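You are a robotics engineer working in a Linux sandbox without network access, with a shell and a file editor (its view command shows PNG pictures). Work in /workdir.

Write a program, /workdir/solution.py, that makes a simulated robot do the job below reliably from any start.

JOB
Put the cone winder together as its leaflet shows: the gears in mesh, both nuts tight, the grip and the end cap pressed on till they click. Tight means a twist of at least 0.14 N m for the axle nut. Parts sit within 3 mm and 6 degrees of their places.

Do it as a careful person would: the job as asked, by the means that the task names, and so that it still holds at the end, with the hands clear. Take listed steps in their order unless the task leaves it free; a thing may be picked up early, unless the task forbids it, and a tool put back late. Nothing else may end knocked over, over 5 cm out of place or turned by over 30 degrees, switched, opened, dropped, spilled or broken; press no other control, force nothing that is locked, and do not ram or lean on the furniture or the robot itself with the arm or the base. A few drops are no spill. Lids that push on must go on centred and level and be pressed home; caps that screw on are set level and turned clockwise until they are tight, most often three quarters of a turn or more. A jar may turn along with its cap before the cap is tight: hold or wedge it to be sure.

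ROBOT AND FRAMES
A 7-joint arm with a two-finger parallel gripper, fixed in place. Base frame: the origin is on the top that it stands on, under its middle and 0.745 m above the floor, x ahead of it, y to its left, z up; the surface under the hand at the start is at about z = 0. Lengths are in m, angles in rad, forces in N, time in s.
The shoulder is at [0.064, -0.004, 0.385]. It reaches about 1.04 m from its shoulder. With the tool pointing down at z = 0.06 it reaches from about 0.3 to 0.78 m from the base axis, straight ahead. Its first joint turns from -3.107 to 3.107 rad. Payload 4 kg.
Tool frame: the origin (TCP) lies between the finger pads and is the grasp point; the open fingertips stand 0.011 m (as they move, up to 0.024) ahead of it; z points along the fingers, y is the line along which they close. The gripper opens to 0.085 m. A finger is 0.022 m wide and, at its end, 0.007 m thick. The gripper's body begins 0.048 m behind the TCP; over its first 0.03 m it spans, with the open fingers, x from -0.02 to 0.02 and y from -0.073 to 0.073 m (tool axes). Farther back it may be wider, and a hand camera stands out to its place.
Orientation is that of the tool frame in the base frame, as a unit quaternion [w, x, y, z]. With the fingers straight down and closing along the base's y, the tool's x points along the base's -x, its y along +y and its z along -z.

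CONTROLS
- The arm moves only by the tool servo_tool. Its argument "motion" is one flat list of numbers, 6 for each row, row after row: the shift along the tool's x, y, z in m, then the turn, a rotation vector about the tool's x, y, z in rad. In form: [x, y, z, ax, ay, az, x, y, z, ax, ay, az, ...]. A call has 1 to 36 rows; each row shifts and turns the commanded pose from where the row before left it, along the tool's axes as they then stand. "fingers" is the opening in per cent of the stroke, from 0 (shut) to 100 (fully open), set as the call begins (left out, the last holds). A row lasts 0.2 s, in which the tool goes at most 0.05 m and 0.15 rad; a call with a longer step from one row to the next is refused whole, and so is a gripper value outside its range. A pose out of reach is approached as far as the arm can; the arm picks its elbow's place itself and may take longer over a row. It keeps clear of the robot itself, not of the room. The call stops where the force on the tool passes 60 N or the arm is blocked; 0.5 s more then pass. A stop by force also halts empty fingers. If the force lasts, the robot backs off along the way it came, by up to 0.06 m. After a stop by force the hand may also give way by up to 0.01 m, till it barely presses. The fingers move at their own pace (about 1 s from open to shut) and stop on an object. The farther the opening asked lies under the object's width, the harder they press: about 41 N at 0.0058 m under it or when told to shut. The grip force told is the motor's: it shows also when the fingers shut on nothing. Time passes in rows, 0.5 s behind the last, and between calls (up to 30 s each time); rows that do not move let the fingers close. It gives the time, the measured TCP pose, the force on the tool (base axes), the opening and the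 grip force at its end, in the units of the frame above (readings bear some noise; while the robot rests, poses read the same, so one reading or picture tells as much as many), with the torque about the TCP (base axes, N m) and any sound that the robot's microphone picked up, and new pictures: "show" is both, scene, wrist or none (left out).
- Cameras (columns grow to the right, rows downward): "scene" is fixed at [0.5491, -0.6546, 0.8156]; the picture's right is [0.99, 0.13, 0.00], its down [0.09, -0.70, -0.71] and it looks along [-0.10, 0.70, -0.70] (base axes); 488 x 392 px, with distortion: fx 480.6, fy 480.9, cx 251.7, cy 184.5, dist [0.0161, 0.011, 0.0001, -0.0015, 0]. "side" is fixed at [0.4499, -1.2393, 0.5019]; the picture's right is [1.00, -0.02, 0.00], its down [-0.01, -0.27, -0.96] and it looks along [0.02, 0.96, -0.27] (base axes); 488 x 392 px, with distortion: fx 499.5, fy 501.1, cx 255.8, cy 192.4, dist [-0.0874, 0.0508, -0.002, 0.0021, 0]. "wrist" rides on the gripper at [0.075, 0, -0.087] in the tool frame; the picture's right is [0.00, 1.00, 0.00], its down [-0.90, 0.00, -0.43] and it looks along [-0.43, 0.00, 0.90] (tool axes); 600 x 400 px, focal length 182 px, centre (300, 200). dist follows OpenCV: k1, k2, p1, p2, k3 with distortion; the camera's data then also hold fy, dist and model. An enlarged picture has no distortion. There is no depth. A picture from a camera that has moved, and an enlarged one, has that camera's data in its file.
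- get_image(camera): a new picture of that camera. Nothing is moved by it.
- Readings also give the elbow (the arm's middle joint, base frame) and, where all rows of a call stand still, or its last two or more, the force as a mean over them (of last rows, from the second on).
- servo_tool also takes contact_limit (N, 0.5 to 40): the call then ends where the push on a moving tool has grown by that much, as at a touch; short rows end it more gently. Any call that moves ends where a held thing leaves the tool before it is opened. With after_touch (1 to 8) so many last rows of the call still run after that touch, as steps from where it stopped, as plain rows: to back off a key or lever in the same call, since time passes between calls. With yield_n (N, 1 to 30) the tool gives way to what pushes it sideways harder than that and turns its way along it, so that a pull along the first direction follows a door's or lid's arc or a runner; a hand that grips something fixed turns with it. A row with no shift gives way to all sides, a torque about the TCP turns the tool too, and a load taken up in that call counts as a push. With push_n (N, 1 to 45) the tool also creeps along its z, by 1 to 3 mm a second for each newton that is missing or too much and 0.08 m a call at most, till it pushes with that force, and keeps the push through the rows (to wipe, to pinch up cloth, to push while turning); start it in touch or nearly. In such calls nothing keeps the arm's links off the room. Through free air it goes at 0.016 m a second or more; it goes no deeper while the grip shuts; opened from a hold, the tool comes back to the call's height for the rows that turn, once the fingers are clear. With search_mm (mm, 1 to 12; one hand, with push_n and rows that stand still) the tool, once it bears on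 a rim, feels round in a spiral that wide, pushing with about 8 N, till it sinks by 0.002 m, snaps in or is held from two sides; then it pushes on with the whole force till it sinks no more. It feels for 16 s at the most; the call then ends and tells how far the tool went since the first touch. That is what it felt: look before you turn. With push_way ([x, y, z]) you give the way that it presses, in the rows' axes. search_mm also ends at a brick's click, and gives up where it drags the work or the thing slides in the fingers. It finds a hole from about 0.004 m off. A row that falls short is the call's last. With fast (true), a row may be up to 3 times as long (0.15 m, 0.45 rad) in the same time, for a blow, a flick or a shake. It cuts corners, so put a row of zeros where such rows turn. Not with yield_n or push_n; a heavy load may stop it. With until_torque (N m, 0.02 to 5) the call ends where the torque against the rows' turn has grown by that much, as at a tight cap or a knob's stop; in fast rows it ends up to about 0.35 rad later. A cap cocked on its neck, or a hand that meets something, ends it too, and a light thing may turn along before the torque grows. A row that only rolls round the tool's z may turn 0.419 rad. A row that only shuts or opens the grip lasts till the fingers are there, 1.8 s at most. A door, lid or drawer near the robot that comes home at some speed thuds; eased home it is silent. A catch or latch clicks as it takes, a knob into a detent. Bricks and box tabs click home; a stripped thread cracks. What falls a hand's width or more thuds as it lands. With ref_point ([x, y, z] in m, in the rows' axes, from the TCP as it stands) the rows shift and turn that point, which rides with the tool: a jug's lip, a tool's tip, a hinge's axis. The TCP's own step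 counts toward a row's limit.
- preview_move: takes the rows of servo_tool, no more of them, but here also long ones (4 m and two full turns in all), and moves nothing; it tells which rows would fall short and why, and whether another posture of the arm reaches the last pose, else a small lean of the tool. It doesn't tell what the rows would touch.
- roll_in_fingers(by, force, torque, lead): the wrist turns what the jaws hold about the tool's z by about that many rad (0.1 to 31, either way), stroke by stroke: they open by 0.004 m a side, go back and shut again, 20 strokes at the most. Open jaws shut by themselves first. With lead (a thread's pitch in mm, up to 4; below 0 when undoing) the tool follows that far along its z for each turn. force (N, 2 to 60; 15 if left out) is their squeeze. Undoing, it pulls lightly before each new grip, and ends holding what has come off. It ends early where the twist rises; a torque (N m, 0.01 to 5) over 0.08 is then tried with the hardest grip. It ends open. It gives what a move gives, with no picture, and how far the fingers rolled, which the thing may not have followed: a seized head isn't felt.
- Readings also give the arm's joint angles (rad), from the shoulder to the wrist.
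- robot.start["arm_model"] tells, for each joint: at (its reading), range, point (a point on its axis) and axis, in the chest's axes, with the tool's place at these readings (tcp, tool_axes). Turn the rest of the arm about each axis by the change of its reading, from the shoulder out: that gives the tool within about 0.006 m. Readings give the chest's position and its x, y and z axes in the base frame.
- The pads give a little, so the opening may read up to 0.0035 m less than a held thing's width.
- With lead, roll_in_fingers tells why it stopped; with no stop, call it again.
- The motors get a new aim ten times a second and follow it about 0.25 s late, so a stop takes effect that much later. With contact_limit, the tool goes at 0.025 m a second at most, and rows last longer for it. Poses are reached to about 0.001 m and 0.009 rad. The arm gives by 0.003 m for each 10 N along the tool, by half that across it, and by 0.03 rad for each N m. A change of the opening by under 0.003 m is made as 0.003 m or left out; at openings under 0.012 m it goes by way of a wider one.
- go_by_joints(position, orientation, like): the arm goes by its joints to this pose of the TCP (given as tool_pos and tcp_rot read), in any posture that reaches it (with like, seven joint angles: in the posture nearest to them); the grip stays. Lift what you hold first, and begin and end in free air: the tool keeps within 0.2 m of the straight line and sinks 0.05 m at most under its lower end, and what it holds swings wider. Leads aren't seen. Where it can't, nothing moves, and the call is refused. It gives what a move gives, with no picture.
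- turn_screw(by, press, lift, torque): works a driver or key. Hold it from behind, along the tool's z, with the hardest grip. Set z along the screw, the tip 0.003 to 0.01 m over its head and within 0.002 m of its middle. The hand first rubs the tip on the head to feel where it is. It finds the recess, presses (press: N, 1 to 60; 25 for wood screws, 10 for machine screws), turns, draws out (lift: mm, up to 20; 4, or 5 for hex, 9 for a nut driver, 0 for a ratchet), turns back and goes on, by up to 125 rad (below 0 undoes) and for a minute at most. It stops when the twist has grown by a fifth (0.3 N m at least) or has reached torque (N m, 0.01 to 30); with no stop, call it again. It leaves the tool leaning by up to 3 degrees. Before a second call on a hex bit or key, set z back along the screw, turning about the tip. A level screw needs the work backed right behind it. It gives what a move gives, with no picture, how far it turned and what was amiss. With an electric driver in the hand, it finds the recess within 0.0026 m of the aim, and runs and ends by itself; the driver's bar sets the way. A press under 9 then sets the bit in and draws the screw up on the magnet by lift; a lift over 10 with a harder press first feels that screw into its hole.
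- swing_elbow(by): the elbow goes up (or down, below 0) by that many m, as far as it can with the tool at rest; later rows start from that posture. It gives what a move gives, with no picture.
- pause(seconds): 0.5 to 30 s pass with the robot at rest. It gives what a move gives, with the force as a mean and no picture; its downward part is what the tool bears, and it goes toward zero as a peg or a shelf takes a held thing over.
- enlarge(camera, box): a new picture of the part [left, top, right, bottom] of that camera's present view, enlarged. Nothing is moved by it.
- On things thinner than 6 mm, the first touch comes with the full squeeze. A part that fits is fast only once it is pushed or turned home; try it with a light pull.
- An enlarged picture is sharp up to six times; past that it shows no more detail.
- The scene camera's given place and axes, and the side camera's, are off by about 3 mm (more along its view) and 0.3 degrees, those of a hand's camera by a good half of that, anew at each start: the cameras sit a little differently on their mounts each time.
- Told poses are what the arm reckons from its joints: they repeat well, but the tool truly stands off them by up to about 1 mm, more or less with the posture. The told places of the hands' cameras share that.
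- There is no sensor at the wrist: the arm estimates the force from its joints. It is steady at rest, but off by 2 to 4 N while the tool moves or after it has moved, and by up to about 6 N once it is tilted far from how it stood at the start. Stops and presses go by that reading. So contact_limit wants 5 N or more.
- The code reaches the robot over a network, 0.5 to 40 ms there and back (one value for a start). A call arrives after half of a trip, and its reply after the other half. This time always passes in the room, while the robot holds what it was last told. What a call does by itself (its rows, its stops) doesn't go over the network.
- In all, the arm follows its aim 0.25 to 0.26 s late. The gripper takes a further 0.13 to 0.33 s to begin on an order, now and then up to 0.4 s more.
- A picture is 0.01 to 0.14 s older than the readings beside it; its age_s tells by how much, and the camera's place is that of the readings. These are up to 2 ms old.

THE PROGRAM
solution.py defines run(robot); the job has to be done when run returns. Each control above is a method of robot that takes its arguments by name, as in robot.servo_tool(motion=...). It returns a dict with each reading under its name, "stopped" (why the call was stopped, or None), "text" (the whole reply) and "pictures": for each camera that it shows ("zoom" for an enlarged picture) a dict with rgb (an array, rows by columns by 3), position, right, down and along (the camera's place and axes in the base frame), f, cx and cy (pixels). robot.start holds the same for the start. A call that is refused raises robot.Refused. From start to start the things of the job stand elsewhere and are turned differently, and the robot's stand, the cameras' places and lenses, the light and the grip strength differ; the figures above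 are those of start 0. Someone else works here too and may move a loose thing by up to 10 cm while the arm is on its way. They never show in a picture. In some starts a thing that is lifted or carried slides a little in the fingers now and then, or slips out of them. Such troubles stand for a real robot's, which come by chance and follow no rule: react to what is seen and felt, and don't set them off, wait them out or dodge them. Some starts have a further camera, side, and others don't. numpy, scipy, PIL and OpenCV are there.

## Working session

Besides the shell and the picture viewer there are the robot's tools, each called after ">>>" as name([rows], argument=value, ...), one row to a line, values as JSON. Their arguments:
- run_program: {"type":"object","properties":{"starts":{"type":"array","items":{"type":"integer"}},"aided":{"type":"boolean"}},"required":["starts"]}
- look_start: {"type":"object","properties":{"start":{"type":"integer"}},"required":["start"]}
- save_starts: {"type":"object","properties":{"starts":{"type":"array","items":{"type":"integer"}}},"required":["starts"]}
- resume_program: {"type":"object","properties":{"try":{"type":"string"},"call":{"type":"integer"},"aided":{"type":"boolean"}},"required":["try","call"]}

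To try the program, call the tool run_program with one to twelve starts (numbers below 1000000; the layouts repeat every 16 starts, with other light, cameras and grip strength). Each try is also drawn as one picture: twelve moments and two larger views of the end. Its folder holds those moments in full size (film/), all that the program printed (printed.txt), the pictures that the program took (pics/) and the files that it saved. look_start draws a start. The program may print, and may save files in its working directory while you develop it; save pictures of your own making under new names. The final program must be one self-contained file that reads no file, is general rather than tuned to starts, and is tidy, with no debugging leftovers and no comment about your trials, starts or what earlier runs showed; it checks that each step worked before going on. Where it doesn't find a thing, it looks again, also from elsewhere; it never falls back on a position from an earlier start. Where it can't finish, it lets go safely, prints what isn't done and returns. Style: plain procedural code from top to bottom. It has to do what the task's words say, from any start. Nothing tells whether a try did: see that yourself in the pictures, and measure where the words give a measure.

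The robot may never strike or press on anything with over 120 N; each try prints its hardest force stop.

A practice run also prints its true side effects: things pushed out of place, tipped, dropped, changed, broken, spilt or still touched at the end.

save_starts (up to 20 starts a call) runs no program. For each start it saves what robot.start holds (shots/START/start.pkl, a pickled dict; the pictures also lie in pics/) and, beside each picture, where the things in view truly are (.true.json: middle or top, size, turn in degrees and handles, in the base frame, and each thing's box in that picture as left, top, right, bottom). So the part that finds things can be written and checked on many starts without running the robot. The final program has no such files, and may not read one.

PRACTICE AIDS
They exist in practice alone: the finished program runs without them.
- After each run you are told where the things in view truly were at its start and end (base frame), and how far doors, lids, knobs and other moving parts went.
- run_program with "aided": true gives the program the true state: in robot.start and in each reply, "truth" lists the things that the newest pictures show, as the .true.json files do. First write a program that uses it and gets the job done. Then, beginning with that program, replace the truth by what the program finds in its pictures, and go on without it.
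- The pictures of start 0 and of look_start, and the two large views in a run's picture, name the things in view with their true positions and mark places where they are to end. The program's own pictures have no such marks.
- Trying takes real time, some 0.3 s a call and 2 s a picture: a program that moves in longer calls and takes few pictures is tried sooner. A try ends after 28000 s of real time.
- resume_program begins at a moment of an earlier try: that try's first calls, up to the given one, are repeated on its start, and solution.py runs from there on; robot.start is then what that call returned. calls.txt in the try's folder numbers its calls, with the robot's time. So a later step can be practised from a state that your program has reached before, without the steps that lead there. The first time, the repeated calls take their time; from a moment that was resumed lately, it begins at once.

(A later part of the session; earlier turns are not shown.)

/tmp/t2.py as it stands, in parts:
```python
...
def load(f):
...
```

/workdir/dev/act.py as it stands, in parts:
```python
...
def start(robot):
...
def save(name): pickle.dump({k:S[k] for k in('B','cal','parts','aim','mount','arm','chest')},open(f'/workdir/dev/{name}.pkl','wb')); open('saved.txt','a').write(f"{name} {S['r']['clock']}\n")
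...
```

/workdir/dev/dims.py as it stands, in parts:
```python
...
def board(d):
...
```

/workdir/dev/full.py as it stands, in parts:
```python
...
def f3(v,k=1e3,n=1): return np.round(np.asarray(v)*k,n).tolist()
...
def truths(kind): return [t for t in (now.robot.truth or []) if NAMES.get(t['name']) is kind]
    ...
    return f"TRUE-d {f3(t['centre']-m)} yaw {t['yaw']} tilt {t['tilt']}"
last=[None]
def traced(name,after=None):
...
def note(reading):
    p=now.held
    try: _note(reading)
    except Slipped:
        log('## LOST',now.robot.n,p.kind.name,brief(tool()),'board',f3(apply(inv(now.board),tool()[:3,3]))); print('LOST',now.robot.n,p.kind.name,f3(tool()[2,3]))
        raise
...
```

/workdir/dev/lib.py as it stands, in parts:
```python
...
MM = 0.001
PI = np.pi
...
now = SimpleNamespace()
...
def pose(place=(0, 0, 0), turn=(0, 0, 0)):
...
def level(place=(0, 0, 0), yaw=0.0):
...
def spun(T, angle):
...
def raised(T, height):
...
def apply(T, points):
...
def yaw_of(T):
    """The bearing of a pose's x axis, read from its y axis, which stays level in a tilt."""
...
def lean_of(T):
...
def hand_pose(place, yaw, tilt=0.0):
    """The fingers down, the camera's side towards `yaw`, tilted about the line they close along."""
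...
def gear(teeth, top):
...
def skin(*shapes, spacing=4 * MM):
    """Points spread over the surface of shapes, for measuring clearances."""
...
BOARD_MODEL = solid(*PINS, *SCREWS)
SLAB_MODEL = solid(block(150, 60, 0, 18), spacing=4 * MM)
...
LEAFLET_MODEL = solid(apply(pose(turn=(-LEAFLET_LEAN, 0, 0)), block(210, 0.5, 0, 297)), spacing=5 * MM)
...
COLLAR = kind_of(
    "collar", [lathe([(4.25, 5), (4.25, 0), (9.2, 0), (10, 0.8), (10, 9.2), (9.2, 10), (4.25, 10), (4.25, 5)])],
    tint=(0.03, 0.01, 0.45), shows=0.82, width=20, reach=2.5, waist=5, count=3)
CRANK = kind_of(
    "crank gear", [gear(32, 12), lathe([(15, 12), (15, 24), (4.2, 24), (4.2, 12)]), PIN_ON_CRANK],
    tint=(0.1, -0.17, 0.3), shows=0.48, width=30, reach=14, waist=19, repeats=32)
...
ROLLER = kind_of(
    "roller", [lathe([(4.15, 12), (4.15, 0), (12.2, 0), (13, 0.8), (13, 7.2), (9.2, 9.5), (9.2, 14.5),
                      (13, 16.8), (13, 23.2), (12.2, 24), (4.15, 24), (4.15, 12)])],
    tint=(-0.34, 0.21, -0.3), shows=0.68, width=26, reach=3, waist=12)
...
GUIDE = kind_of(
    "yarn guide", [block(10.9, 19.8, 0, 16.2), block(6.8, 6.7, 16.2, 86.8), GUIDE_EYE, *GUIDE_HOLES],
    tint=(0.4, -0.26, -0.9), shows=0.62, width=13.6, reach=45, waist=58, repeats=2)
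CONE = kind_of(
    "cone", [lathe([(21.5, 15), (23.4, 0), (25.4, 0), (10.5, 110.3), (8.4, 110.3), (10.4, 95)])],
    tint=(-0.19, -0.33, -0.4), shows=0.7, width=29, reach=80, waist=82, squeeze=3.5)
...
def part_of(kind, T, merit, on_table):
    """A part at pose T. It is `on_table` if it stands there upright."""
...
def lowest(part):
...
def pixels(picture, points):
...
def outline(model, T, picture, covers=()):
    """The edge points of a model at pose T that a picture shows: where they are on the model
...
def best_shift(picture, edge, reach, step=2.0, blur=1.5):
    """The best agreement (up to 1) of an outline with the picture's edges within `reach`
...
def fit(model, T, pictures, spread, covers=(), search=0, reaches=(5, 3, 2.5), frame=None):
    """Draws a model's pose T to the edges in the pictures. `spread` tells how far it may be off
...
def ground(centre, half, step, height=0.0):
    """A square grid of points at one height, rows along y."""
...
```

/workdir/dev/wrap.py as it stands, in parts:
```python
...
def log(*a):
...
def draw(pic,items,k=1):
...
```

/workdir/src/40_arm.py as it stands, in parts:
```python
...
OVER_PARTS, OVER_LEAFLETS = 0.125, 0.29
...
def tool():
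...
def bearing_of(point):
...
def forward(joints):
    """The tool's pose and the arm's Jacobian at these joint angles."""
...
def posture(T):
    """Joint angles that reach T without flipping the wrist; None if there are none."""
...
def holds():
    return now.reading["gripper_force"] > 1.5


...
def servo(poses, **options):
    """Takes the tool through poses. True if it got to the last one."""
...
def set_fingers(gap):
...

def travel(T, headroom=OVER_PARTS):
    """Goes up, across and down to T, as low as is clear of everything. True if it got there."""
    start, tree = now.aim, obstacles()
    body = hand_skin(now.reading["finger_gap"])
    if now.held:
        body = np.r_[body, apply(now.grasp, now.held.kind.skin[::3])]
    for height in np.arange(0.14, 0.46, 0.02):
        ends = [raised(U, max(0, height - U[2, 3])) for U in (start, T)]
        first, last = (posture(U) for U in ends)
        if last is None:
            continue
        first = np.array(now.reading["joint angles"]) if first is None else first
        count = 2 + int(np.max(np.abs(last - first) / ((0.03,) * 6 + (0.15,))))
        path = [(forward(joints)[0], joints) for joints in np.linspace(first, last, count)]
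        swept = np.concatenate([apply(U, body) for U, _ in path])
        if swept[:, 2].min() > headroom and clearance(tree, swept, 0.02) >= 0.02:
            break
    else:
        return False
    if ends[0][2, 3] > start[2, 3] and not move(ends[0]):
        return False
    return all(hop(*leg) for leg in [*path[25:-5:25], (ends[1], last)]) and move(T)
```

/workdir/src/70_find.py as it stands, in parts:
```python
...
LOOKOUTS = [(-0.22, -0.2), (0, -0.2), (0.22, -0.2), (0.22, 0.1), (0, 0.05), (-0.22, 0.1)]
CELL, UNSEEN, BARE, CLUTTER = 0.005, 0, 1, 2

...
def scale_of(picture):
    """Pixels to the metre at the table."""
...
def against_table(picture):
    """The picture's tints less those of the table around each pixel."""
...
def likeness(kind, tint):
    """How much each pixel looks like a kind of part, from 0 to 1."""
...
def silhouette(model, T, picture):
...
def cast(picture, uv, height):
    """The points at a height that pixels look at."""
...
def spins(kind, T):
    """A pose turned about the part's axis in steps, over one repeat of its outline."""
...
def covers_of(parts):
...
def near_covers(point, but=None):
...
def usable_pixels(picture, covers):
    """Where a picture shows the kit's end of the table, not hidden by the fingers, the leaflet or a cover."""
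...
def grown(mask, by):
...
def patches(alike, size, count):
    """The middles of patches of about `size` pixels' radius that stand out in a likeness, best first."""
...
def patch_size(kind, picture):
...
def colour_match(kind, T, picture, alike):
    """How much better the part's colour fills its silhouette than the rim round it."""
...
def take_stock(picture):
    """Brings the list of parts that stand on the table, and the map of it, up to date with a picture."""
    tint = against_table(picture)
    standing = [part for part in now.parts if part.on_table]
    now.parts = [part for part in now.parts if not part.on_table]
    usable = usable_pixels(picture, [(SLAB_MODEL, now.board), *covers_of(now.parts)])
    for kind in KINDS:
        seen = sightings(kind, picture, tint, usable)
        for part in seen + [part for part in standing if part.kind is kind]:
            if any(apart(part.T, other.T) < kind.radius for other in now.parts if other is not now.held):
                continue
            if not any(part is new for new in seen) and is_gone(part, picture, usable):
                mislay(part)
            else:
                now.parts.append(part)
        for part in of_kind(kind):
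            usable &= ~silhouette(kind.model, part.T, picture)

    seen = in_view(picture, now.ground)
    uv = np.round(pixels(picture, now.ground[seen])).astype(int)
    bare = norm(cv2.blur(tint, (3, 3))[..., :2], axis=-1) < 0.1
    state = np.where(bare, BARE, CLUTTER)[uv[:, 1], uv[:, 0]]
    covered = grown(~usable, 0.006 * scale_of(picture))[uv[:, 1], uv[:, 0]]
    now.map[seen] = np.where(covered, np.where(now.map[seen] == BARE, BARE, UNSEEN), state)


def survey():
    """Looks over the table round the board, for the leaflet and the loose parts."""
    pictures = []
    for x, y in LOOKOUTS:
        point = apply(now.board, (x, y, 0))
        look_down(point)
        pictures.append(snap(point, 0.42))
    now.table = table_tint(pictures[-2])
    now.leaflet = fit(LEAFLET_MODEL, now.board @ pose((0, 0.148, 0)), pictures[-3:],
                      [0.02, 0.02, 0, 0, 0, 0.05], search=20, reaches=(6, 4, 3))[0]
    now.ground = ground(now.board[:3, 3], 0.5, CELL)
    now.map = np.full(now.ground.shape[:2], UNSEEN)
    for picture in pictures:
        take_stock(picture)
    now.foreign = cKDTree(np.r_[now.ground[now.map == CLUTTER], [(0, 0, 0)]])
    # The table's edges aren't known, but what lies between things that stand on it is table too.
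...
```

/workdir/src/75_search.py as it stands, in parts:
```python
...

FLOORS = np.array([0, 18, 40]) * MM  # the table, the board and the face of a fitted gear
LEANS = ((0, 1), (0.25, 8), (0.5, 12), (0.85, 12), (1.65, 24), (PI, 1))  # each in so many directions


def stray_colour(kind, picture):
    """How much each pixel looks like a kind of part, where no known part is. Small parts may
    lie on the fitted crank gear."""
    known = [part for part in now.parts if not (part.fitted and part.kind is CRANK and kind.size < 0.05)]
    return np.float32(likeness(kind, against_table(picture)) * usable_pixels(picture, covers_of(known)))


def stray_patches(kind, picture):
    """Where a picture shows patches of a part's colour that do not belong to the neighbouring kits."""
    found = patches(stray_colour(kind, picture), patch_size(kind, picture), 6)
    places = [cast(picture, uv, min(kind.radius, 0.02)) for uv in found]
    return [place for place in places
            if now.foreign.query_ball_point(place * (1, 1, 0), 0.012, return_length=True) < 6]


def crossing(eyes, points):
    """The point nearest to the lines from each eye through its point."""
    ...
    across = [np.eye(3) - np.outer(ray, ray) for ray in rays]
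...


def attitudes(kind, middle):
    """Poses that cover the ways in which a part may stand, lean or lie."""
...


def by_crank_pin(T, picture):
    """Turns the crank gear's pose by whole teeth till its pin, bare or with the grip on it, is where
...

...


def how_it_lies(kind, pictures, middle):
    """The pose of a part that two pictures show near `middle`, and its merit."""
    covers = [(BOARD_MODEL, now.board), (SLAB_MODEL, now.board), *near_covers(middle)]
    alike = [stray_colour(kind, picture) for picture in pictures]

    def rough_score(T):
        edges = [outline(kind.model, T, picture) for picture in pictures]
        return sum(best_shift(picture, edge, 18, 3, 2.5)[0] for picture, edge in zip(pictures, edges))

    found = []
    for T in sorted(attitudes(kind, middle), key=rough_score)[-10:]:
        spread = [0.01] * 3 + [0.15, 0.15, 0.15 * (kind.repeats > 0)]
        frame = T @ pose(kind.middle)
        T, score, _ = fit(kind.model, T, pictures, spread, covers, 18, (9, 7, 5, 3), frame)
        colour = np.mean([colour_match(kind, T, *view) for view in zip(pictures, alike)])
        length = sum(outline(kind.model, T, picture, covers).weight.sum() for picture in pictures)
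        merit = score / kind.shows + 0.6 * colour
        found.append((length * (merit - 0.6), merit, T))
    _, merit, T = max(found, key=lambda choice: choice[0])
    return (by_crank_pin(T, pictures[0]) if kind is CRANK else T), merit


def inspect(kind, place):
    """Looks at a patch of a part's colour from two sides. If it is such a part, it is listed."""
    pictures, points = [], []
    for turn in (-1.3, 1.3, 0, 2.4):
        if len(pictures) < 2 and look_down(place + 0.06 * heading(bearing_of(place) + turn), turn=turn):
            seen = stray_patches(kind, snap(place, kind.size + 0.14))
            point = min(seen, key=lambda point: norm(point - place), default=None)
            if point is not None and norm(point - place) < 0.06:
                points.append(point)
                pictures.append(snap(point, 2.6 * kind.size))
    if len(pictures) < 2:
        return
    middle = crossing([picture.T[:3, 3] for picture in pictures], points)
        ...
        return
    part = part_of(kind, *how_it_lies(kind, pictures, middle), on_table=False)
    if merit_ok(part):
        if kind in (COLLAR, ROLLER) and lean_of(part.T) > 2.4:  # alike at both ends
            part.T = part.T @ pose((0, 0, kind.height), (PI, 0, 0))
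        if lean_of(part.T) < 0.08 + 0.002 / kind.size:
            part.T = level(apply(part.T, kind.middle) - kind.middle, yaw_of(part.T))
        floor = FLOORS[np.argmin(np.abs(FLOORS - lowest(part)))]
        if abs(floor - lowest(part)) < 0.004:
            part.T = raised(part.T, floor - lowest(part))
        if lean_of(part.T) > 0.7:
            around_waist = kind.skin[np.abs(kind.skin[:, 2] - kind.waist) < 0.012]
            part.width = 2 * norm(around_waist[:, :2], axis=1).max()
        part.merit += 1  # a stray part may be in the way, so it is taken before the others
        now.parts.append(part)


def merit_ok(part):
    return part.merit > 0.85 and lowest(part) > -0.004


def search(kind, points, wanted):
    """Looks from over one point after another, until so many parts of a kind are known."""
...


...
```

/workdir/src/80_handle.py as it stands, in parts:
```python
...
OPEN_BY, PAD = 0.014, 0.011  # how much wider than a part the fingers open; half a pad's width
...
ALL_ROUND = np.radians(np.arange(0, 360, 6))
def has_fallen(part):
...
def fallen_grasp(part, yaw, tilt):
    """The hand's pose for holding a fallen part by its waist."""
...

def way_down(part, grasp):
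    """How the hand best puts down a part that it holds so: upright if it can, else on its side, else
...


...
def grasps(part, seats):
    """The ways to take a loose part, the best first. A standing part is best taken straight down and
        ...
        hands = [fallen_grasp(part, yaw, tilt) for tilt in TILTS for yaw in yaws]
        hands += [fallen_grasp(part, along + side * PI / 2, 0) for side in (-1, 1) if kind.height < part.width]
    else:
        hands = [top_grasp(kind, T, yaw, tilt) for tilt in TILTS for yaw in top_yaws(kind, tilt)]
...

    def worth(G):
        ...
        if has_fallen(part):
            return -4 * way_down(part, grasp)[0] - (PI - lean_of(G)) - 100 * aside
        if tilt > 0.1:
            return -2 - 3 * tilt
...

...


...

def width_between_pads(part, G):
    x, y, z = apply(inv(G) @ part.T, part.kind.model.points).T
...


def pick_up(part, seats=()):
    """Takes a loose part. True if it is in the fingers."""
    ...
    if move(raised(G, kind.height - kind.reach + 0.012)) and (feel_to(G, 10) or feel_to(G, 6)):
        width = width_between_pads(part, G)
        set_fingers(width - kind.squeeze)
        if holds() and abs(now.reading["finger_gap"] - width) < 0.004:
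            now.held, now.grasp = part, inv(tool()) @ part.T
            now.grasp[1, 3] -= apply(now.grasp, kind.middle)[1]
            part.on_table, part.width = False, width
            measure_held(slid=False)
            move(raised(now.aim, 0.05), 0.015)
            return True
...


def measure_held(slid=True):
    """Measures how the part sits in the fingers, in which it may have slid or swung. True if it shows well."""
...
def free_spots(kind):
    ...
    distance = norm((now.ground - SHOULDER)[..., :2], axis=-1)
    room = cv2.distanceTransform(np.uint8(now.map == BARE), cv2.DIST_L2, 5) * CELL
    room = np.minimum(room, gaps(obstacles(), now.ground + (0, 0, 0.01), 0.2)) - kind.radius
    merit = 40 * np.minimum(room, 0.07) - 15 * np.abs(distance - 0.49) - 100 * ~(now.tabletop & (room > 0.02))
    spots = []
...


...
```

View /tmp/m.png

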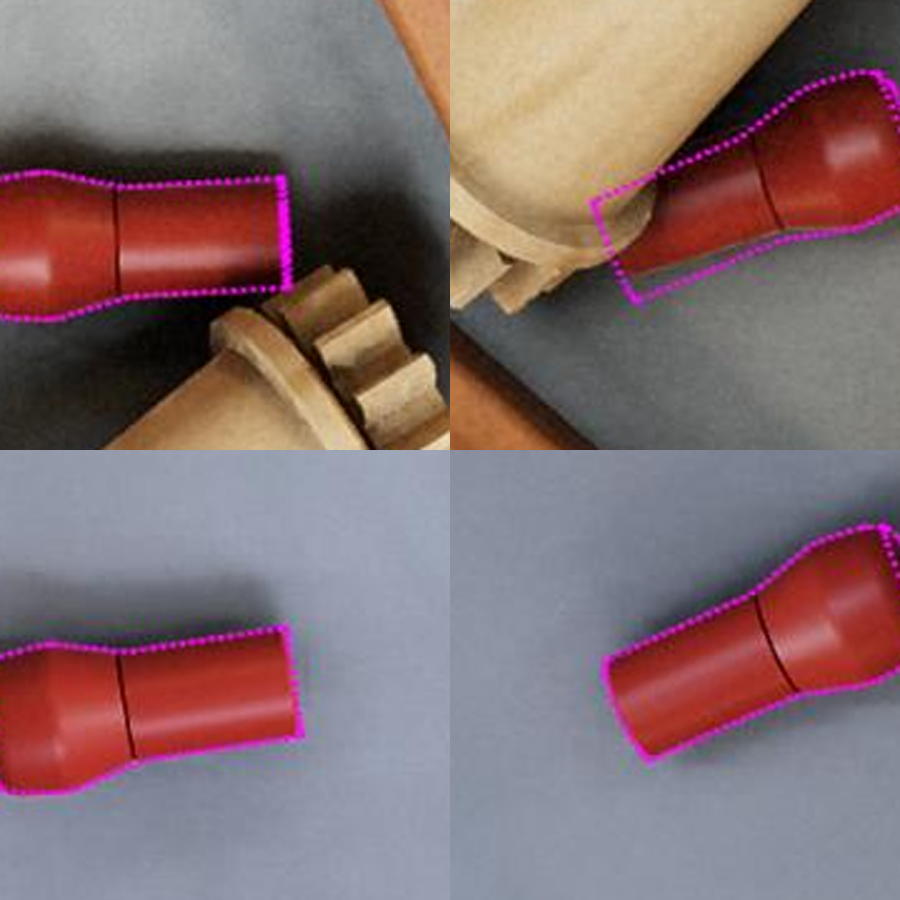

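```bash
cd /workdir && python3 - <<'E'
p='src/75_search.py'; s=open(p).read()
a=s.index('FLOORS ='); b=s.index('def crossing')
s=s[:a]+'''FLOORS = np.array([0, 18, 40]) * MM  # the table, the board and the face of a fitted gear
LEANS = ((0.2, 8), (0.45, 12), (0.8, 16), (1.2, 24), (1.57, 36), (1.75, 36), (2.2, 16), (2.7, 8))


def stray_colour(kind, picture):
    """Above 0 where a pixel looks like a kind of part, below 0 where it doesn't, and 0 where a known
    part is. Small parts may lie on the fitted crank gear."""
    known = [part for part in now.parts if not (part.fitted and part.kind is CRANK and kind.size < 0.05)]
    return np.float32((likeness(kind, against_table(picture)) - 0.25) * usable_pixels(picture, covers_of(known)))


def stray_patches(kind, picture):
    """Where a picture shows patches of a part's colour that do not belong to the neighbouring kits."""
    found = patches(1.3 * np.maximum(stray_colour(kind, picture), 0), patch_size(kind, picture), 6)
    places = [cast(picture, uv, min(kind.radius, 0.02)) for uv in found]
    return [place for place in places
            if now.foreign.query_ball_point(place * (1, 1, 0), 0.012, return_length=True) < 6]


'''+s[b:]
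a=s.index('def attitudes'); b=s.index('def by_crank_pin')
s=s[:a]+'''def attitudes(kind, middle, leans, rolls):
    """Poses round a part's middle that lean by each angle in so many directions."""
    return [spun(level(middle, bearing) @ pose(turn=(0, lean, 0)) @ pose(-kind.middle), roll)
            for lean, count in leans for bearing in np.arange(count) * 2 * PI / count
            for roll in np.arange(0, PI, PI / rolls if kind is GUIDE else PI)]


def spectrum_of(picture, colour):
    """A picture's edges and a map of colour, both at a third of their size and Fourier transformed."""
    small = cv2.GaussianBlur(np.sqrt(picture.rgb.astype(np.float32) + 4), (0, 0), 2.5)[1::3, 1::3]
    gy, gx = np.gradient(small, axis=(0, 1))
    edges = np.sum((gx + 1j * gy) ** 2, -1) / (np.sum(gx ** 2 + gy ** 2, -1) + 0.15 ** 2)
    return np.fft.fft2([edges, 0.9 * colour[1::3, 1::3]])


def likeliest_place(kind, T, pictures, spectra, heights):
    """Shifts a pose, resting at one of the heights, to where the pictures agree best with the part's
    outline and colour. Gives that agreement and the pose."""
    middle, step = apply(T, kind.middle), 2.5 / scale_of(pictures[0])
    rest = middle[2] - apply(T, kind.skin)[:, 2].min()
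    places = np.reshape([ground(middle, 0.4 * kind.size + 0.005, step, rest + z) for z in heights], (-1, 3))
    total = np.zeros(len(places))
    for picture, spectrum in zip(pictures, spectra):
        edge, stamp = outline(kind.model, T, picture), np.zeros_like(spectrum)
        np.add.at(stamp[0], tuple(np.int32(edge.uv.T[::-1] / 3)), edge.weight * (edge.normal @ (1, 1j)) ** 2)
        stamp[1] = silhouette(kind.model, T, picture)[1::3, 1::3]
        scores = np.fft.ifft2(np.sum(spectrum * np.conj(np.fft.fft2(stamp)), 0)).real
        across, down = np.int32(np.round((pixels(picture, places) - pixels(picture, middle)) / 3)).T
        total += scores[down % scores.shape[0], across % scores.shape[1]] - 0.15 * edge.weight.sum()
    return total.max(), pose(places[np.argmax(total)] - middle) @ T


'''+s[b:]
a=s.index('def how_it_lies'); b=s.index('def inspect')
s=s[:a]+'''def how_it_lies(kind, pictures, middle):
    """The pose of a part that two pictures show near `middle`, and its merit. A part that stands
    straight on a floor is the likelier."""
    covers = [(BOARD_MODEL, now.board), (SLAB_MODEL, now.board), *near_covers(middle)]
    colours = [stray_colour(kind, picture) for picture in pictures]
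    spectra = [spectrum_of(*view) for view in zip(pictures, colours)]

    def likeliest(poses, heights, count):
        placed = [likeliest_place(kind, T, pictures, spectra, heights) for T in poses]
        return [T for _, T in sorted(placed, key=lambda found: -found[0])[:count]]

    def refined(T, spread, favour):
        if kind.repeats > 2:
            T = max(spins(kind, T), key=lambda U: sum(best_shift(p, outline(kind.model, U, p), 4)[0]
                                                      for p in pictures))
        T, score, _ = fit(kind.model, T, pictures, [0.01, 0.01, *spread, 0.15 * (kind.repeats > 0)],
                          covers, 6, (7, 5, 3), T @ pose(kind.middle))
        evidence, merit = 0.0, score / kind.shows
        for picture, colour in zip(pictures, colours):
            evidence += (score - 0.15) * outline(kind.model, T, picture, covers).weight.sum()
            evidence += 0.1 * colour[silhouette(kind.model, T, picture)].sum()
            merit += 0.3 * colour_match(kind, T, picture, colour)
        return favour * evidence, merit, T

    straight, heights = attitudes(kind, middle, ((0, 1), (PI, 1)), 12), np.arange(0, 0.045, 0.003)
    leaning = likeliest(straight + attitudes(kind, middle, LEANS, 4), heights, 24)
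    found = [refined(T, (0.01, 0.15, 0.15), 1.0) for T in likeliest(leaning, heights, 8)]
    found += [refined(T, (0.0007, 0, 0), 1.1) for floor in FLOORS
              for T in likeliest(likeliest(straight, [floor], 6), [floor], 2)]
    _, merit, T = max(found, key=lambda choice: choice[0])
    return (by_crank_pin(T, pictures[0]) if kind is CRANK else T), merit


'''+s[b:]
a=s.index("    part = part_of(kind, *how_it_lies"); b=s.index('def search')
s=s[:a]+'''    part = part_of(kind, *how_it_lies(kind, pictures, middle), on_table=False)
    if part.merit < 0.85 or lowest(part) < -0.005:
        return
    if kind in (COLLAR, ROLLER) and lean_of(part.T) > 2.4:  # alike at both ends
        part.T = part.T @ pose((0, 0, kind.height), (PI, 0, 0))
    if lean_of(part.T) < 0.08:
        part.T = level(apply(part.T, kind.middle) - kind.middle, yaw_of(part.T))
    floor = FLOORS[np.argmin(np.abs(FLOORS - lowest(part)))]
    if abs(floor - lowest(part)) < 0.003 or lowest(part) < 0:
        part.T = raised(part.T, floor - lowest(part))
    if has_fallen(part):
        around_waist = kind.skin[np.abs(kind.skin[:, 2] - kind.waist) < 0.012]
        part.width = 2 * norm(around_waist[:, :2], axis=1).max()
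    part.merit += 1  # a stray part may be in the way, so it is taken before the others
    now.parts.append(part)


'''+s[b:]
open(p,'w').write(s)

p='src/70_find.py'; s=open(p).read()
s=s.replace('CELL, UNSEEN, BARE, CLUTTER = 0.005, 0, 1, 2','CELL = 0.005')
s=s.replace('''"""Brings the list of parts that stand on the table, and the map of it, up to date with a picture."""''','''"""Brings the list of parts that stand on the table, and the map of other clutter, up to date."""''')
a=s.index('    bare = norm(cv2.blur'); b=s.index('def survey')
s=s[:a]+'''    coloured = norm(cv2.blur(tint, (3, 3))[..., :2], axis=-1) > 0.1
    now.clutter[seen] = (coloured & ~grown(~usable, 0.006 * scale_of(picture)))[uv[:, 1], uv[:, 0]]


'''+s[b:]
s=s.replace("now.map = np.full(now.ground.shape[:2], UNSEEN)","now.clutter = np.zeros(now.ground.shape[:2], bool)")
s=s.replace("now.ground[now.map == CLUTTER]","now.ground[now.clutter]")
open(p,'w').write(s)

p='src/80_handle.py'; s=open(p).read()
s=s.replace("now.ground[now.map == CLUTTER]","now.ground[now.clutter]")
s=s.replace("np.uint8(now.map == BARE)","np.uint8(~now.clutter)")
s=s.replace("~(now.tabletop & (room > 0.02))","~(now.tabletop & (room > 0.012))")
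open(p,'w').write(s)

p='src/40_arm.py'; s=open(p).read()
s=s.replace('''def travel(T, headroom=OVER_PARTS):
    """Goes up, across and down to T, as low as is clear of everything. True if it got there."""
''','''def cross_to(T, headroom):
    """Goes up, across and down to T, as low as is clear of everything. True if it got there."""
''')
s=s.rstrip('\n')+'''


def travel(T, headroom=OVER_PARTS):
    """Takes the tool to T, if need be by way of an easy posture over the board. True if it got there."""
    if cross_to(T, headroom):
        return True
    middle = now.board[:3, 3]
    return (middle[2] == 0 and posture(T) is not None
            and cross_to(hand_pose(middle + (0, 0, 0.25), bearing_of(middle)), OVER_PARTS)
            and cross_to(T, headroom))
'''
open(p,'w').write(s)
E
grep -n "now.map\|UNSEEN\|BARE" src/*.py; python3 build.py dev drops
cat > /tmp/t5.py <<'E'
import sys; sys.path.insert(0,'/tmp')
from t2 import *
st=pickle.load(open(sorted(glob.glob('/workdir/shots/*/start.pkl'))[0],'rb'))
now.robot=SimpleNamespace(start=st); now.failed=[]
def setup(f):
    kind,pics,mid,t=load(f)
    now.ground=ground(now.board[:3,3],.5,CELL); now.clutter=np.zeros(now.ground.shape[:2],bool)
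    return kind,pics,mid,t
if __name__=='__main__':
    kind,pics,mid,t=setup(sys.argv[1])
    T,m=lib.how_it_lies(kind,pics,mid); p=part_of(kind,T,m,False); now.parts.append(p)
    print(np.round(inv(now.leaflet)@T,3),lowest(p),len(lib.grasps(p,())))
    Image.fromarray(np.hstack([draw(q,[(kind.model,T,()),(LEAFLET_MODEL,now.leaflet,())]) for q in pics])).save('/tmp/m.png')
E
python3 /tmp/t5.py runs/030_start144/lie_003.pkl
```

```text
[[ 0.005 -0.781  0.624 -0.139]
 [-0.004  0.624  0.781 -0.015]
 [-1.    -0.006  0.     0.009]
 [ 0.     0.     0.     1.   ]] -0.0006245073320984788 0
```

View /tmp/m.png

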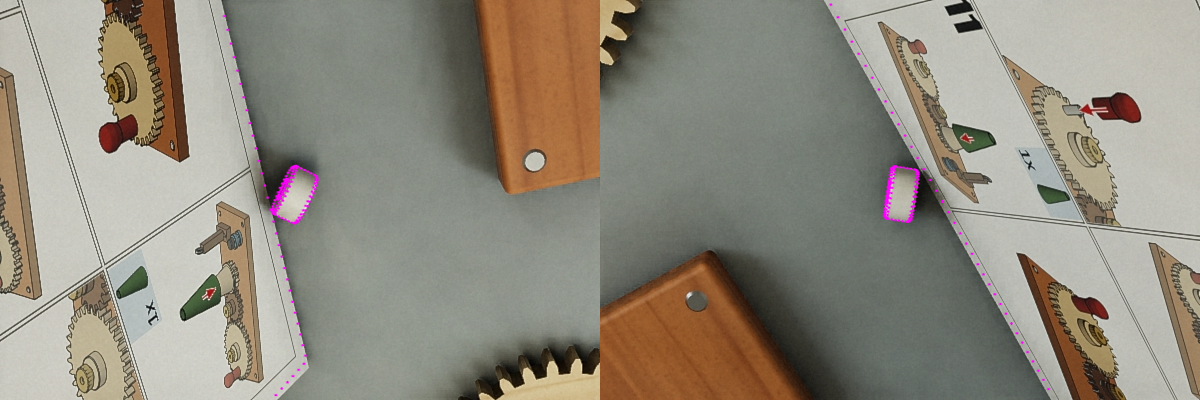

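```bash
cd /workdir && python3 - <<'E'
p='src/80_handle.py'; s=open(p).read()
s=s.replace('''        hands += [fallen_grasp(part, along + side * PI / 2, 0) for side in (-1, 1) if kind.height < part.width]
''','''        askew = [fallen_grasp(part, yaw, 0) for yaw in along + ALL_ROUND if kind.size < 0.05]
        hands += [G for G in askew if width_between_pads(part, G) < part.width + OPEN_BY - 0.004]
''')
s=s.replace('''            return -4 * way_down(part, grasp)[0] - (PI - lean_of(G)) - 100 * aside
''','''            return -4 * way_down(part, grasp)[0] - 10 * abs(grasp[1, 2]) - (PI - lean_of(G)) - 100 * aside
''')
a=s.index('def width_between_pads'); b=s.index('def pick_up')
w=s[a:b]; s=s[:a]+s[b:]
s=s.replace('def way_down(',w+'def way_down(')
s=s.replace('''        width = width_between_pads(part, G)
        set_fingers(width - kind.squeeze)
        if holds() and abs(now.reading["finger_gap"] - width) < 0.004:
            now.held, now.grasp = part, inv(tool()) @ part.T
            now.grasp[1, 3] -= apply(now.grasp, kind.middle)[1]
            part.on_table, part.width = False, width
            measure_held(slid=False)
''','''        width, may_turn = width_between_pads(part, G), has_fallen(part) and kind is not CONE
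        set_fingers(0 if may_turn else width - kind.squeeze)
        if holds() and (may_turn or abs(now.reading["finger_gap"] - width) < 0.004):
            now.held, now.grasp = part, inv(tool()) @ part.T
            now.grasp[1, 3] -= apply(now.grasp, kind.middle)[1]
            part.on_table, part.width = False, width
            measure_held(slid=may_turn)
''')
open(p,'w').write(s)
p='src/40_arm.py'; s=open(p).read()
s=s.replace('''    return now.reading["gripper_force"] > 1.5''','''    return now.reading["gripper_force"] > 1.5 and now.reading["finger_gap"] > 0.004''')
open(p,'w').write(s)
E
cat > dev/inject.py <<'E'
from full import *
import full
S=SimpleNamespace(armed=False,rng=None,step=None,n=0)
P_DROP=.6
_install=lib.install
def install(step):
    S.armed=S.rng.random()<P_DROP; S.step=step; n=now.robot.n; was=S.armed
    try: _install(step)
    finally: log('## STEP',0,'done',step.name,was,now.robot.n-n)
    if was: print(step.kind.name[:5],now.robot.n-n,end='; ')
lib.install=install
_hop=lib.hop
def hop(T,joints):
    if S.armed and now.held and now.held.kind is S.step.kind:
        S.armed=False; f=0 if S.rng.random()<.5 else S.rng.random()
        if f:
            q=np.array(now.reading['joint angles'])*(1-f)+f*joints; _hop(forward(q)[0],q)
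        kind=now.held.kind; at=now.held.T[:3,3].copy(); gap=now.reading['finger_gap']
        try: servo([now.aim]*3,fingers=(gap+.012)/.085*100)
        finally:
            now.robot.get_image(camera='scene'); t=min(truths(kind),key=lambda t:norm((t['centre']-at)[:2]),default=None)
            log('## DROPPED',kind.name,f3(apply(inv(now.board),at),n=0),'to',t and (f3(apply(inv(now.board),t['centre']),n=0),t['tilt']))
    return _hop(T,joints)
lib.hop=hop
full.QUIET=True
def run(robot):
    S.rng=np.random.default_rng(int(robot.start['pictures']['scene']['rgb'].sum())); full.run(robot)
E
sed -i "s/; print('LOST',now.robot.n,p.kind.name,f3(tool()\[2,3\]))/; QUIET or print('LOST',now.robot.n,p.kind.name,f3(tool()[2,3]))/; s/^last=\[None\]/last=[None]; QUIET=False/" dev/full.py
python3 build.py dev inject; python3 /tmp/t5.py runs/030_start144/lie_003.pkl; OMP_NUM_THREADS=1 python3 /tmp/t4.py 'runs/030_start145/lie_*.pkl' 'runs/030_start147/lie_0[0-2]*.pkl'
mkdir -p dev/bench; cp /tmp/t2.py /tmp/t4.py /tmp/t5.py dev/bench/
```

```text
[[ 0.005 -0.781  0.624 -0.139]
 [-0.004  0.624  0.781 -0.015]
 [-1.    -0.006  0.     0.009]
 [ 0.     0.     0.     1.   ]] -0.0006245073320984788 3
ok 14 ['30_147_020 nut lean 180/180 m 1.06 d [-0.0, -0.4, 1.1] 3s', '30_145_016 nut lean 0/0 m 1.11 d [0.3, -0.3, 0.6] 4s', '30_145_027 roller lean 91/90 m 1.12 d [0.8, 0.2, 0.2] 3s', '30_147_024 spindl lean 100/100 m 1.21 d [0.6, 0.5, 0.7] 6s', '30_145_011 nut lean 0/0 m 1.22 d [0.5, 0.3, 0.9] 4s']
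neg 4 ['30_145_037 collar lean 0/None m 1.20 d [999.0, 999.0, 999.0] 2s', '30_145_035 collar lean 22/None m 0.61 d [999.0, 999.0, 999.0] 2s', '30_145_036 collar lean 86/None m 0.51 d [999.0, 999.0, 999.0] 2s', '30_147_025 spindl lean 11/100 m 0.44 d [-126.2, 106.6, -26.1] 6s']
```

>>> run_program(starts=[148,152,156,157,149,150], aided=true)

```text
start 148: the program ran to its end; ended at 2198 s after 1343 calls; force stops 23, the hardest at 74 N; side effects: none; picture: runs/031_start148/film.png
truly, at the start (base frame, m): white spacer collar middle [0.607, -0.017, 0.005], turned -114.0 degrees; white spacer collar middle [0.51, 0.098, 0.005], turned 131.0 degrees; white spacer collar middle [0.496, -0.335, 0.005], turned 117.0 degrees; large crank gear middle [0.339, -0.102, 0.018], turned 136.0 degrees; dark idler gear middle [0.366, 0.141, 0.012], turned 18.0 degrees; geared spindle middle [0.457, -0.208, 0.05], turned 23.0 degrees; empty green card cone middle [0.724, -0.178, 0.055], turned 22.0 degrees; yarn guide middle [0.893, -0.086, 0.053], turned 39.0 degrees; blue tension roller middle [0.428, -0.407, 0.012], turned -101.0 degrees; axle nut middle [0.444, 0.092, 0.007], turned 154.0 degrees; axle nut middle [0.466, -0.126, 0.007], turned 39.0 degrees; red crank grip middle [0.227, -0.184, 0.024], turned -114.0 degrees; black end cap middle [0.685, -0.253, 0.007], turned 12.0 degrees; shaft lever middle [0.415, 0.292, 0.006], turned -45.0 degrees; shaft lever middle [0.384, 0.323, 0.006], turned -45.0 degrees; shaft lever middle [0.353, 0.354, 0.006], turned -45.0 degrees
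truly, at the end (base frame, m): white spacer collar middle [0.528, -0.076, 0.023], turned -45.0 degrees; white spacer collar middle [0.471, -0.019, 0.023], turned -81.0 degrees; white spacer collar middle [0.5, -0.307, 0.01], turned -126.0 degrees; large crank gear middle [0.339, -0.102, 0.018], turned 136.0 degrees; dark idler gear middle [0.366, 0.141, 0.012], turned 18.0 degrees; geared spindle middle [0.457, -0.208, 0.05], turned 23.0 degrees; empty green card cone middle [0.724, -0.178, 0.055], turned 22.0 degrees; yarn guide middle [0.893, -0.086, 0.053], turned 39.0 degrees; blue tension roller middle [0.428, -0.407, 0.012], turned -101.0 degrees; axle nut middle [0.405, -0.317, 0.007], turned 142.0 degrees; axle nut middle [0.466, -0.126, 0.007], turned 39.0 degrees; red crank grip middle [0.227, -0.184, 0.024], turned -114.0 degrees; black end cap middle [0.685, -0.253, 0.007], turned 12.0 degrees; dark swift arm middle [0.817, -0.3, 0.01], turned 45.0 degrees; pale swift arm middle [0.859, -0.343, 0.01], turned 45.0 degrees
colla 323; colla 83; Stopped: the collar could not be fitted. Not done: collar on axle 3, crank gear, idler gear, nut on axle 1, nut on axle 2, grip, spindle, roller, end cap, yarn guide, cone.
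calls 1343 sim 2198.3 real 1256

start 152: the program ran to its end; ended at 2525 s after 1333 calls; force stops 0; side effects: none; picture: runs/031_start152/film.png
truly, at the start (base frame, m): white spacer collar middle [0.017, -0.315, 0.005], turned 51.0 degrees; white spacer collar middle [0.416, -0.49, 0.005], turned 17.0 degrees; white spacer collar middle [0.164, -0.604, 0.005], turned -148.0 degrees; large crank gear middle [0.282, -0.181, 0.018], turned -84.0 degrees; dark idler gear middle [0.408, -0.152, 0.012], turned 94.0 degrees; geared spindle middle [0.223, -0.522, 0.05], turned 37.0 degrees; empty green card cone middle [0.053, -0.555, 0.055], turned 95.0 degrees; yarn guide middle [0.416, -0.653, 0.053], turned -108.0 degrees; blue tension roller middle [0.215, -0.448, 0.012], turned 125.0 degrees; axle nut middle [0.176, -0.307, 0.007], turned -111.0 degrees; axle nut middle [0.189, -0.355, 0.007], turned -48.0 degrees; red crank grip middle [0.223, -0.604, 0.024], turned -155.0 degrees; black end cap middle [0.479, -0.665, 0.007], turned -5.0 degrees; cone winder leaflet middle [0.567, -0.424, 0.133], turned -89.0 degrees; shaft lever middle [0.5, -0.087, 0.006], turned -90.0 degrees
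truly, at the end (base frame, m): white spacer collar middle [0.32, -0.48, 0.023], turned 17.0 degrees; white spacer collar middle [0.32, -0.347, 0.023], turned 154.0 degrees; white spacer collar middle [0.32, -0.427, 0.023], turned -166.0 degrees; large crank gear middle [0.32, -0.347, 0.046], turned -87.0 degrees; dark idler gear middle [0.32, -0.428, 0.04], turned 24.0 degrees; geared spindle middle [0.32, -0.479, 0.078], turned 70.0 degrees; empty green card cone middle [0.053, -0.555, 0.055], turned 95.0 degrees; yarn guide middle [0.159, -0.48, 0.053], turned -174.0 degrees; blue tension roller middle [0.29, -0.547, 0.03], turned 34.0 degrees; axle nut middle [0.32, -0.428, 0.059], turned -96.0 degrees; axle nut middle [0.32, -0.347, 0.059], turned -16.0 degrees; red crank grip middle [0.318, -0.31, 0.064], turned 153.0 degrees; black end cap middle [0.479, -0.665, 0.007], turned -5.0 degrees; cone winder leaflet middle [0.567, -0.424, 0.133], turned -89.0 degrees; dark swift arm middle [0.365, -0.79, 0.01], turned 0.0 degrees; pale swift arm middle [0.365, -0.85, 0.01], turned 0.0 degrees
colla 209; colla 180; crank 58; nut 71; grip 423; rolle 55; Stopped: the end cap could not be fitted. Not done: end cap, yarn guide, cone.
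calls 1333 sim 2525.3 real 1564

start 156: the program ran to its end; ended at 1713 s after 931 calls; force stops 0; side effects: none; picture: runs/031_start156/film.png
truly, at the start (base frame, m): white spacer collar middle [0.417, 0.197, 0.005], turned 64.0 degrees; white spacer collar middle [0.58, 0.153, 0.005], turned 87.0 degrees; white spacer collar middle [0.494, 0.42, 0.005], turned 46.0 degrees; large crank gear middle [0.211, 0.276, 0.018], turned 6.0 degrees; dark idler gear middle [0.161, 0.444, 0.012], turned 23.0 degrees; geared spindle middle [0.633, 0.258, 0.05], turned -170.0 degrees; empty green card cone middle [0.528, 0.01, 0.055], turned -44.0 degrees; yarn guide middle [0.329, 0.43, 0.053], turned 166.0 degrees; blue tension roller middle [0.361, 0.109, 0.012], turned -17.0 degrees; axle nut middle [0.153, 0.526, 0.007], turned 75.0 degrees; axle nut middle [0.272, 0.048, 0.007], turned -36.0 degrees; red crank grip middle [0.365, 0.208, 0.024], turned -14.0 degrees; black end cap middle [0.552, 0.415, 0.007], turned -111.0 degrees; cone winder leaflet middle [0.435, 0.564, 0.133], turned 0.0 degrees
truly, at the end (base frame, m): white spacer collar middle [0.479, 0.32, 0.023], turned 93.0 degrees; white spacer collar middle [0.428, 0.32, 0.023], turned 100.0 degrees; large crank gear middle [0.347, 0.32, 0.046], turned -2.0 degrees; dark idler gear middle [0.428, 0.32, 0.04], turned -58.0 degrees; geared spindle middle [0.479, 0.32, 0.078], turned -131.0 degrees; empty green card cone middle [0.48, 0.32, 0.103], turned -8.0 degrees; yarn guide middle [0.547, 0.347, 0.071], turned 0.0 degrees; blue tension roller middle [0.547, 0.29, 0.03], turned 101.0 degrees; axle nut middle [0.428, 0.32, 0.059], turned -88.0 degrees; axle nut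 middle [0.347, 0.32, 0.059], turned -11.0 degrees; red crank grip middle [0.31, 0.321, 0.064], turned 110.0 degrees; black end cap middle [0.547, 0.29, 0.05], turned 31.0 degrees; cone winder leaflet middle [0.435, 0.564, 0.133], turned 0.0 degrees; dark swift arm middle [0.79, 0.365, 0.01], turned 90.0 degrees; pale swift arm middle [0.85, 0.365, 0.01], turned 90.0 degrees
colla 173; crank 55; nut 98; nut 71; spind 61; rolle 56; end c 68; cone 55; The cone winder is put together.
calls 931 sim 1713.1 real 1036

start 157: the program ran to its end; ended at 1550 s after 712 calls; force stops 14, the hardest at 67 N; side effects: none; picture: runs/031_start157/film.png
truly, at the start (base frame, m): white spacer collar middle [0.401, 0.199, 0.005], turned -29.0 degrees; white spacer collar middle [0.316, 0.4, 0.005], turned -71.0 degrees; white spacer collar middle [0.255, 0.416, 0.005], turned -24.0 degrees; large crank gear middle [0.141, 0.367, 0.018], turned -12.0 degrees; dark idler gear middle [0.185, 0.235, 0.012], turned -49.0 degrees; geared spindle middle [0.622, 0.294, 0.05], turned -118.0 degrees; empty green card cone middle [0.549, 0.081, 0.055], turned 131.0 degrees; yarn guide middle [0.349, 0.167, 0.053], turned 150.0 degrees; blue tension roller middle [0.579, 0.426, 0.012], turned -135.0 degrees; axle nut middle [0.36, 0.425, 0.007], turned -103.0 degrees; axle nut middle [0.52, 0.427, 0.007], turned 78.0 degrees; red crank grip middle [0.39, 0.249, 0.024], turned -108.0 degrees; black end cap middle [0.631, 0.511, 0.007], turned -33.0 degrees; shaft lever middle [0.037, 0.5, 0.006], turned 0.0 degrees; shaft lever middle [-0.007, 0.5, 0.006], turned 0.0 degrees; castle top middle [-0.073, 0.405, 0.023], turned 0.0 degrees
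truly, at the end (base frame, m): white spacer collar middle [0.378, 0.32, 0.023], turned -54.0 degrees; white spacer collar middle [0.297, 0.32, 0.023], turned -82.0 degrees; white spacer collar middle [0.336, 0.333, 0.023], turned 70.0 degrees; large crank gear middle [0.141, 0.367, 0.018], turned -12.0 degrees; dark idler gear middle [0.185, 0.235, 0.012], turned -49.0 degrees; geared spindle middle [0.622, 0.294, 0.05], turned -118.0 degrees; empty green card cone middle [0.549, 0.081, 0.055], turned 131.0 degrees; yarn guide middle [0.349, 0.167, 0.053], turned 150.0 degrees; blue tension roller middle [0.579, 0.426, 0.012], turned -135.0 degrees; axle nut middle [0.36, 0.425, 0.007], turned -103.0 degrees; axle nut middle [0.52, 0.427, 0.007], turned 78.0 degrees; red crank grip middle [0.39, 0.249, 0.024], turned -108.0 degrees; black end cap middle [0.631, 0.511, 0.007], turned -33.0 degrees
colla 175; Stopped: the collar was not found. Not done: collar on axle 3, crank gear, idler gear, nut on axle 1, nut on axle 2, grip, spindle, roller, end cap, yarn guide, cone.
calls 696 sim 1550.2 real 794

start 149: the program ran to its end; ended at 1673 s after 916 calls; force stops 0; side effects: none; picture: runs/031_start149/film.png
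truly, at the start (base frame, m): white spacer collar middle [0.206, -0.358, 0.005], turned 54.0 degrees; white spacer collar middle [0.322, -0.759, 0.005], turned -17.0 degrees; white spacer collar middle [0.204, -0.667, 0.005], turned -105.0 degrees; large crank gear middle [0.321, -0.289, 0.018], turned -90.0 degrees; dark idler gear middle [0.493, -0.261, 0.012], turned 86.0 degrees; geared spindle middle [0.019, -0.605, 0.05], turned -156.0 degrees; empty green card cone middle [0.383, -0.745, 0.055], turned 25.0 degrees; yarn guide middle [0.129, -0.771, 0.053], turned -2.0 degrees; blue tension roller middle [0.174, -0.601, 0.012], turned 23.0 degrees; axle nut middle [0.423, -0.513, 0.007], turned 165.0 degrees; axle nut middle [0.438, -0.392, 0.007], turned 67.0 degrees; red crank grip middle [0.176, -0.408, 0.024], turned -16.0 degrees; black end cap middle [0.157, -0.71, 0.007], turned 118.0 degrees; shaft lever middle [0.5, -0.143, 0.006], turned -90.0 degrees; shaft lever middle [0.5, -0.187, 0.006], turned -90.0 degrees; shaft lever middle [0.5, -0.099, 0.006], turned -90.0 degrees
truly, at the end (base frame, m): white spacer collar middle [0.32, -0.447, 0.023], turned 119.0 degrees; white spacer collar middle [0.32, -0.528, 0.023], turned -70.0 degrees; large crank gear middle [0.32, -0.447, 0.046], turned -91.0 degrees; dark idler gear middle [0.319, -0.528, 0.04], turned 71.0 degrees; geared spindle middle [0.32, -0.579, 0.078], turned 64.0 degrees; empty green card cone middle [0.383, -0.745, 0.055], turned 25.0 degrees; yarn guide middle [0.129, -0.771, 0.053], turned -2.0 degrees; blue tension roller middle [0.29, -0.647, 0.03], turned 33.0 degrees; axle nut middle [0.32, -0.447, 0.059], turned -97.0 degrees; axle nut middle [0.32, -0.528, 0.059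], turned -159.0 degrees; red crank grip middle [0.32, -0.41, 0.064], turned -7.0 degrees; black end cap middle [0.29, -0.647, 0.051], turned 134.0 degrees; cone winder leaflet middle [0.564, -0.535, 0.133], turned -90.0 degrees; dark swift arm middle [0.365, -0.89, 0.01], turned 0.0 degrees; pale swift arm middle [0.365, -0.95, 0.01], turned 0.0 degrees
colla 217; idler 61; nut 70; grip 78; spind 108; rolle 56; Stopped: the end cap could not be fitted. Not done: end cap, yarn guide, cone.
calls 916 sim 1673.4 real 1052

start 150: the program ran to its end; ended at 1740 s after 892 calls; force stops 0; side effects: none; picture: runs/031_start150/film.png
truly, at the start (base frame, m): white spacer collar middle [0.408, 0.184, 0.005], turned -121.0 degrees; white spacer collar middle [0.451, 0.227, 0.005], turned 110.0 degrees; white spacer collar middle [0.283, 0.415, 0.005], turned 151.0 degrees; large crank gear middle [0.163, 0.262, 0.018], turned 4.0 degrees; dark idler gear middle [0.092, 0.475, 0.012], turned 1.0 degrees; geared spindle middle [0.402, 0.12, 0.05], turned -94.0 degrees; empty green card cone middle [0.644, 0.418, 0.055], turned 115.0 degrees; yarn guide middle [0.563, 0.417, 0.053], turned -147.0 degrees; blue tension roller middle [0.496, 0.424, 0.012], turned 53.0 degrees; axle nut middle [0.114, 0.364, 0.007], turned 175.0 degrees; axle nut middle [0.493, 0.199, 0.007], turned -74.0 degrees; red crank grip middle [0.272, 0.114, 0.024], turned 161.0 degrees; black end cap middle [0.373, 0.415, 0.007], turned -52.0 degrees; dark swift arm middle [0.74, 0.365, 0.01], turned 90.0 degrees
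truly, at the end (base frame, m): white spacer collar middle [0.43, 0.32, 0.023], turned -103.0 degrees; white spacer collar middle [0.377, 0.32, 0.023], turned 49.0 degrees; white spacer collar middle [0.297, 0.32, 0.023], turned -47.0 degrees; large crank gear middle [0.297, 0.32, 0.046], turned -1.0 degrees; dark idler gear middle [0.378, 0.32, 0.04], turned 162.0 degrees; geared spindle middle [0.429, 0.32, 0.078], turned -80.0 degrees; empty green card cone middle [0.43, 0.32, 0.103], turned 121.0 degrees; yarn guide middle [0.497, 0.347, 0.071], turned 180.0 degrees; blue tension roller middle [0.497, 0.29, 0.03], turned 137.0 degrees; axle nut middle [0.297, 0.32, 0.059], turned 149.0 degrees; axle nut middle [0.378, 0.32, 0.059], turned -50.0 degrees; red crank grip middle [0.26, 0.321, 0.064], turned 156.0 degrees; black end cap middle [0.497, 0.29, 0.05], turned -108.0 degrees; cone winder leaflet middle [0.385, 0.564, 0.133], turned 0.0 degrees; dark swift arm middle [0.74, 0.365, 0.01], turned 90.0 degrees; pale swift arm middle [0.8, 0.365, 0.01], turned 90.0 degrees
colla 57; colla 56; idler 62; nut 68; grip 123; end c 252; yarn  56; The cone winder is put together.
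calls 891 sim 1740.1 real 1077
```

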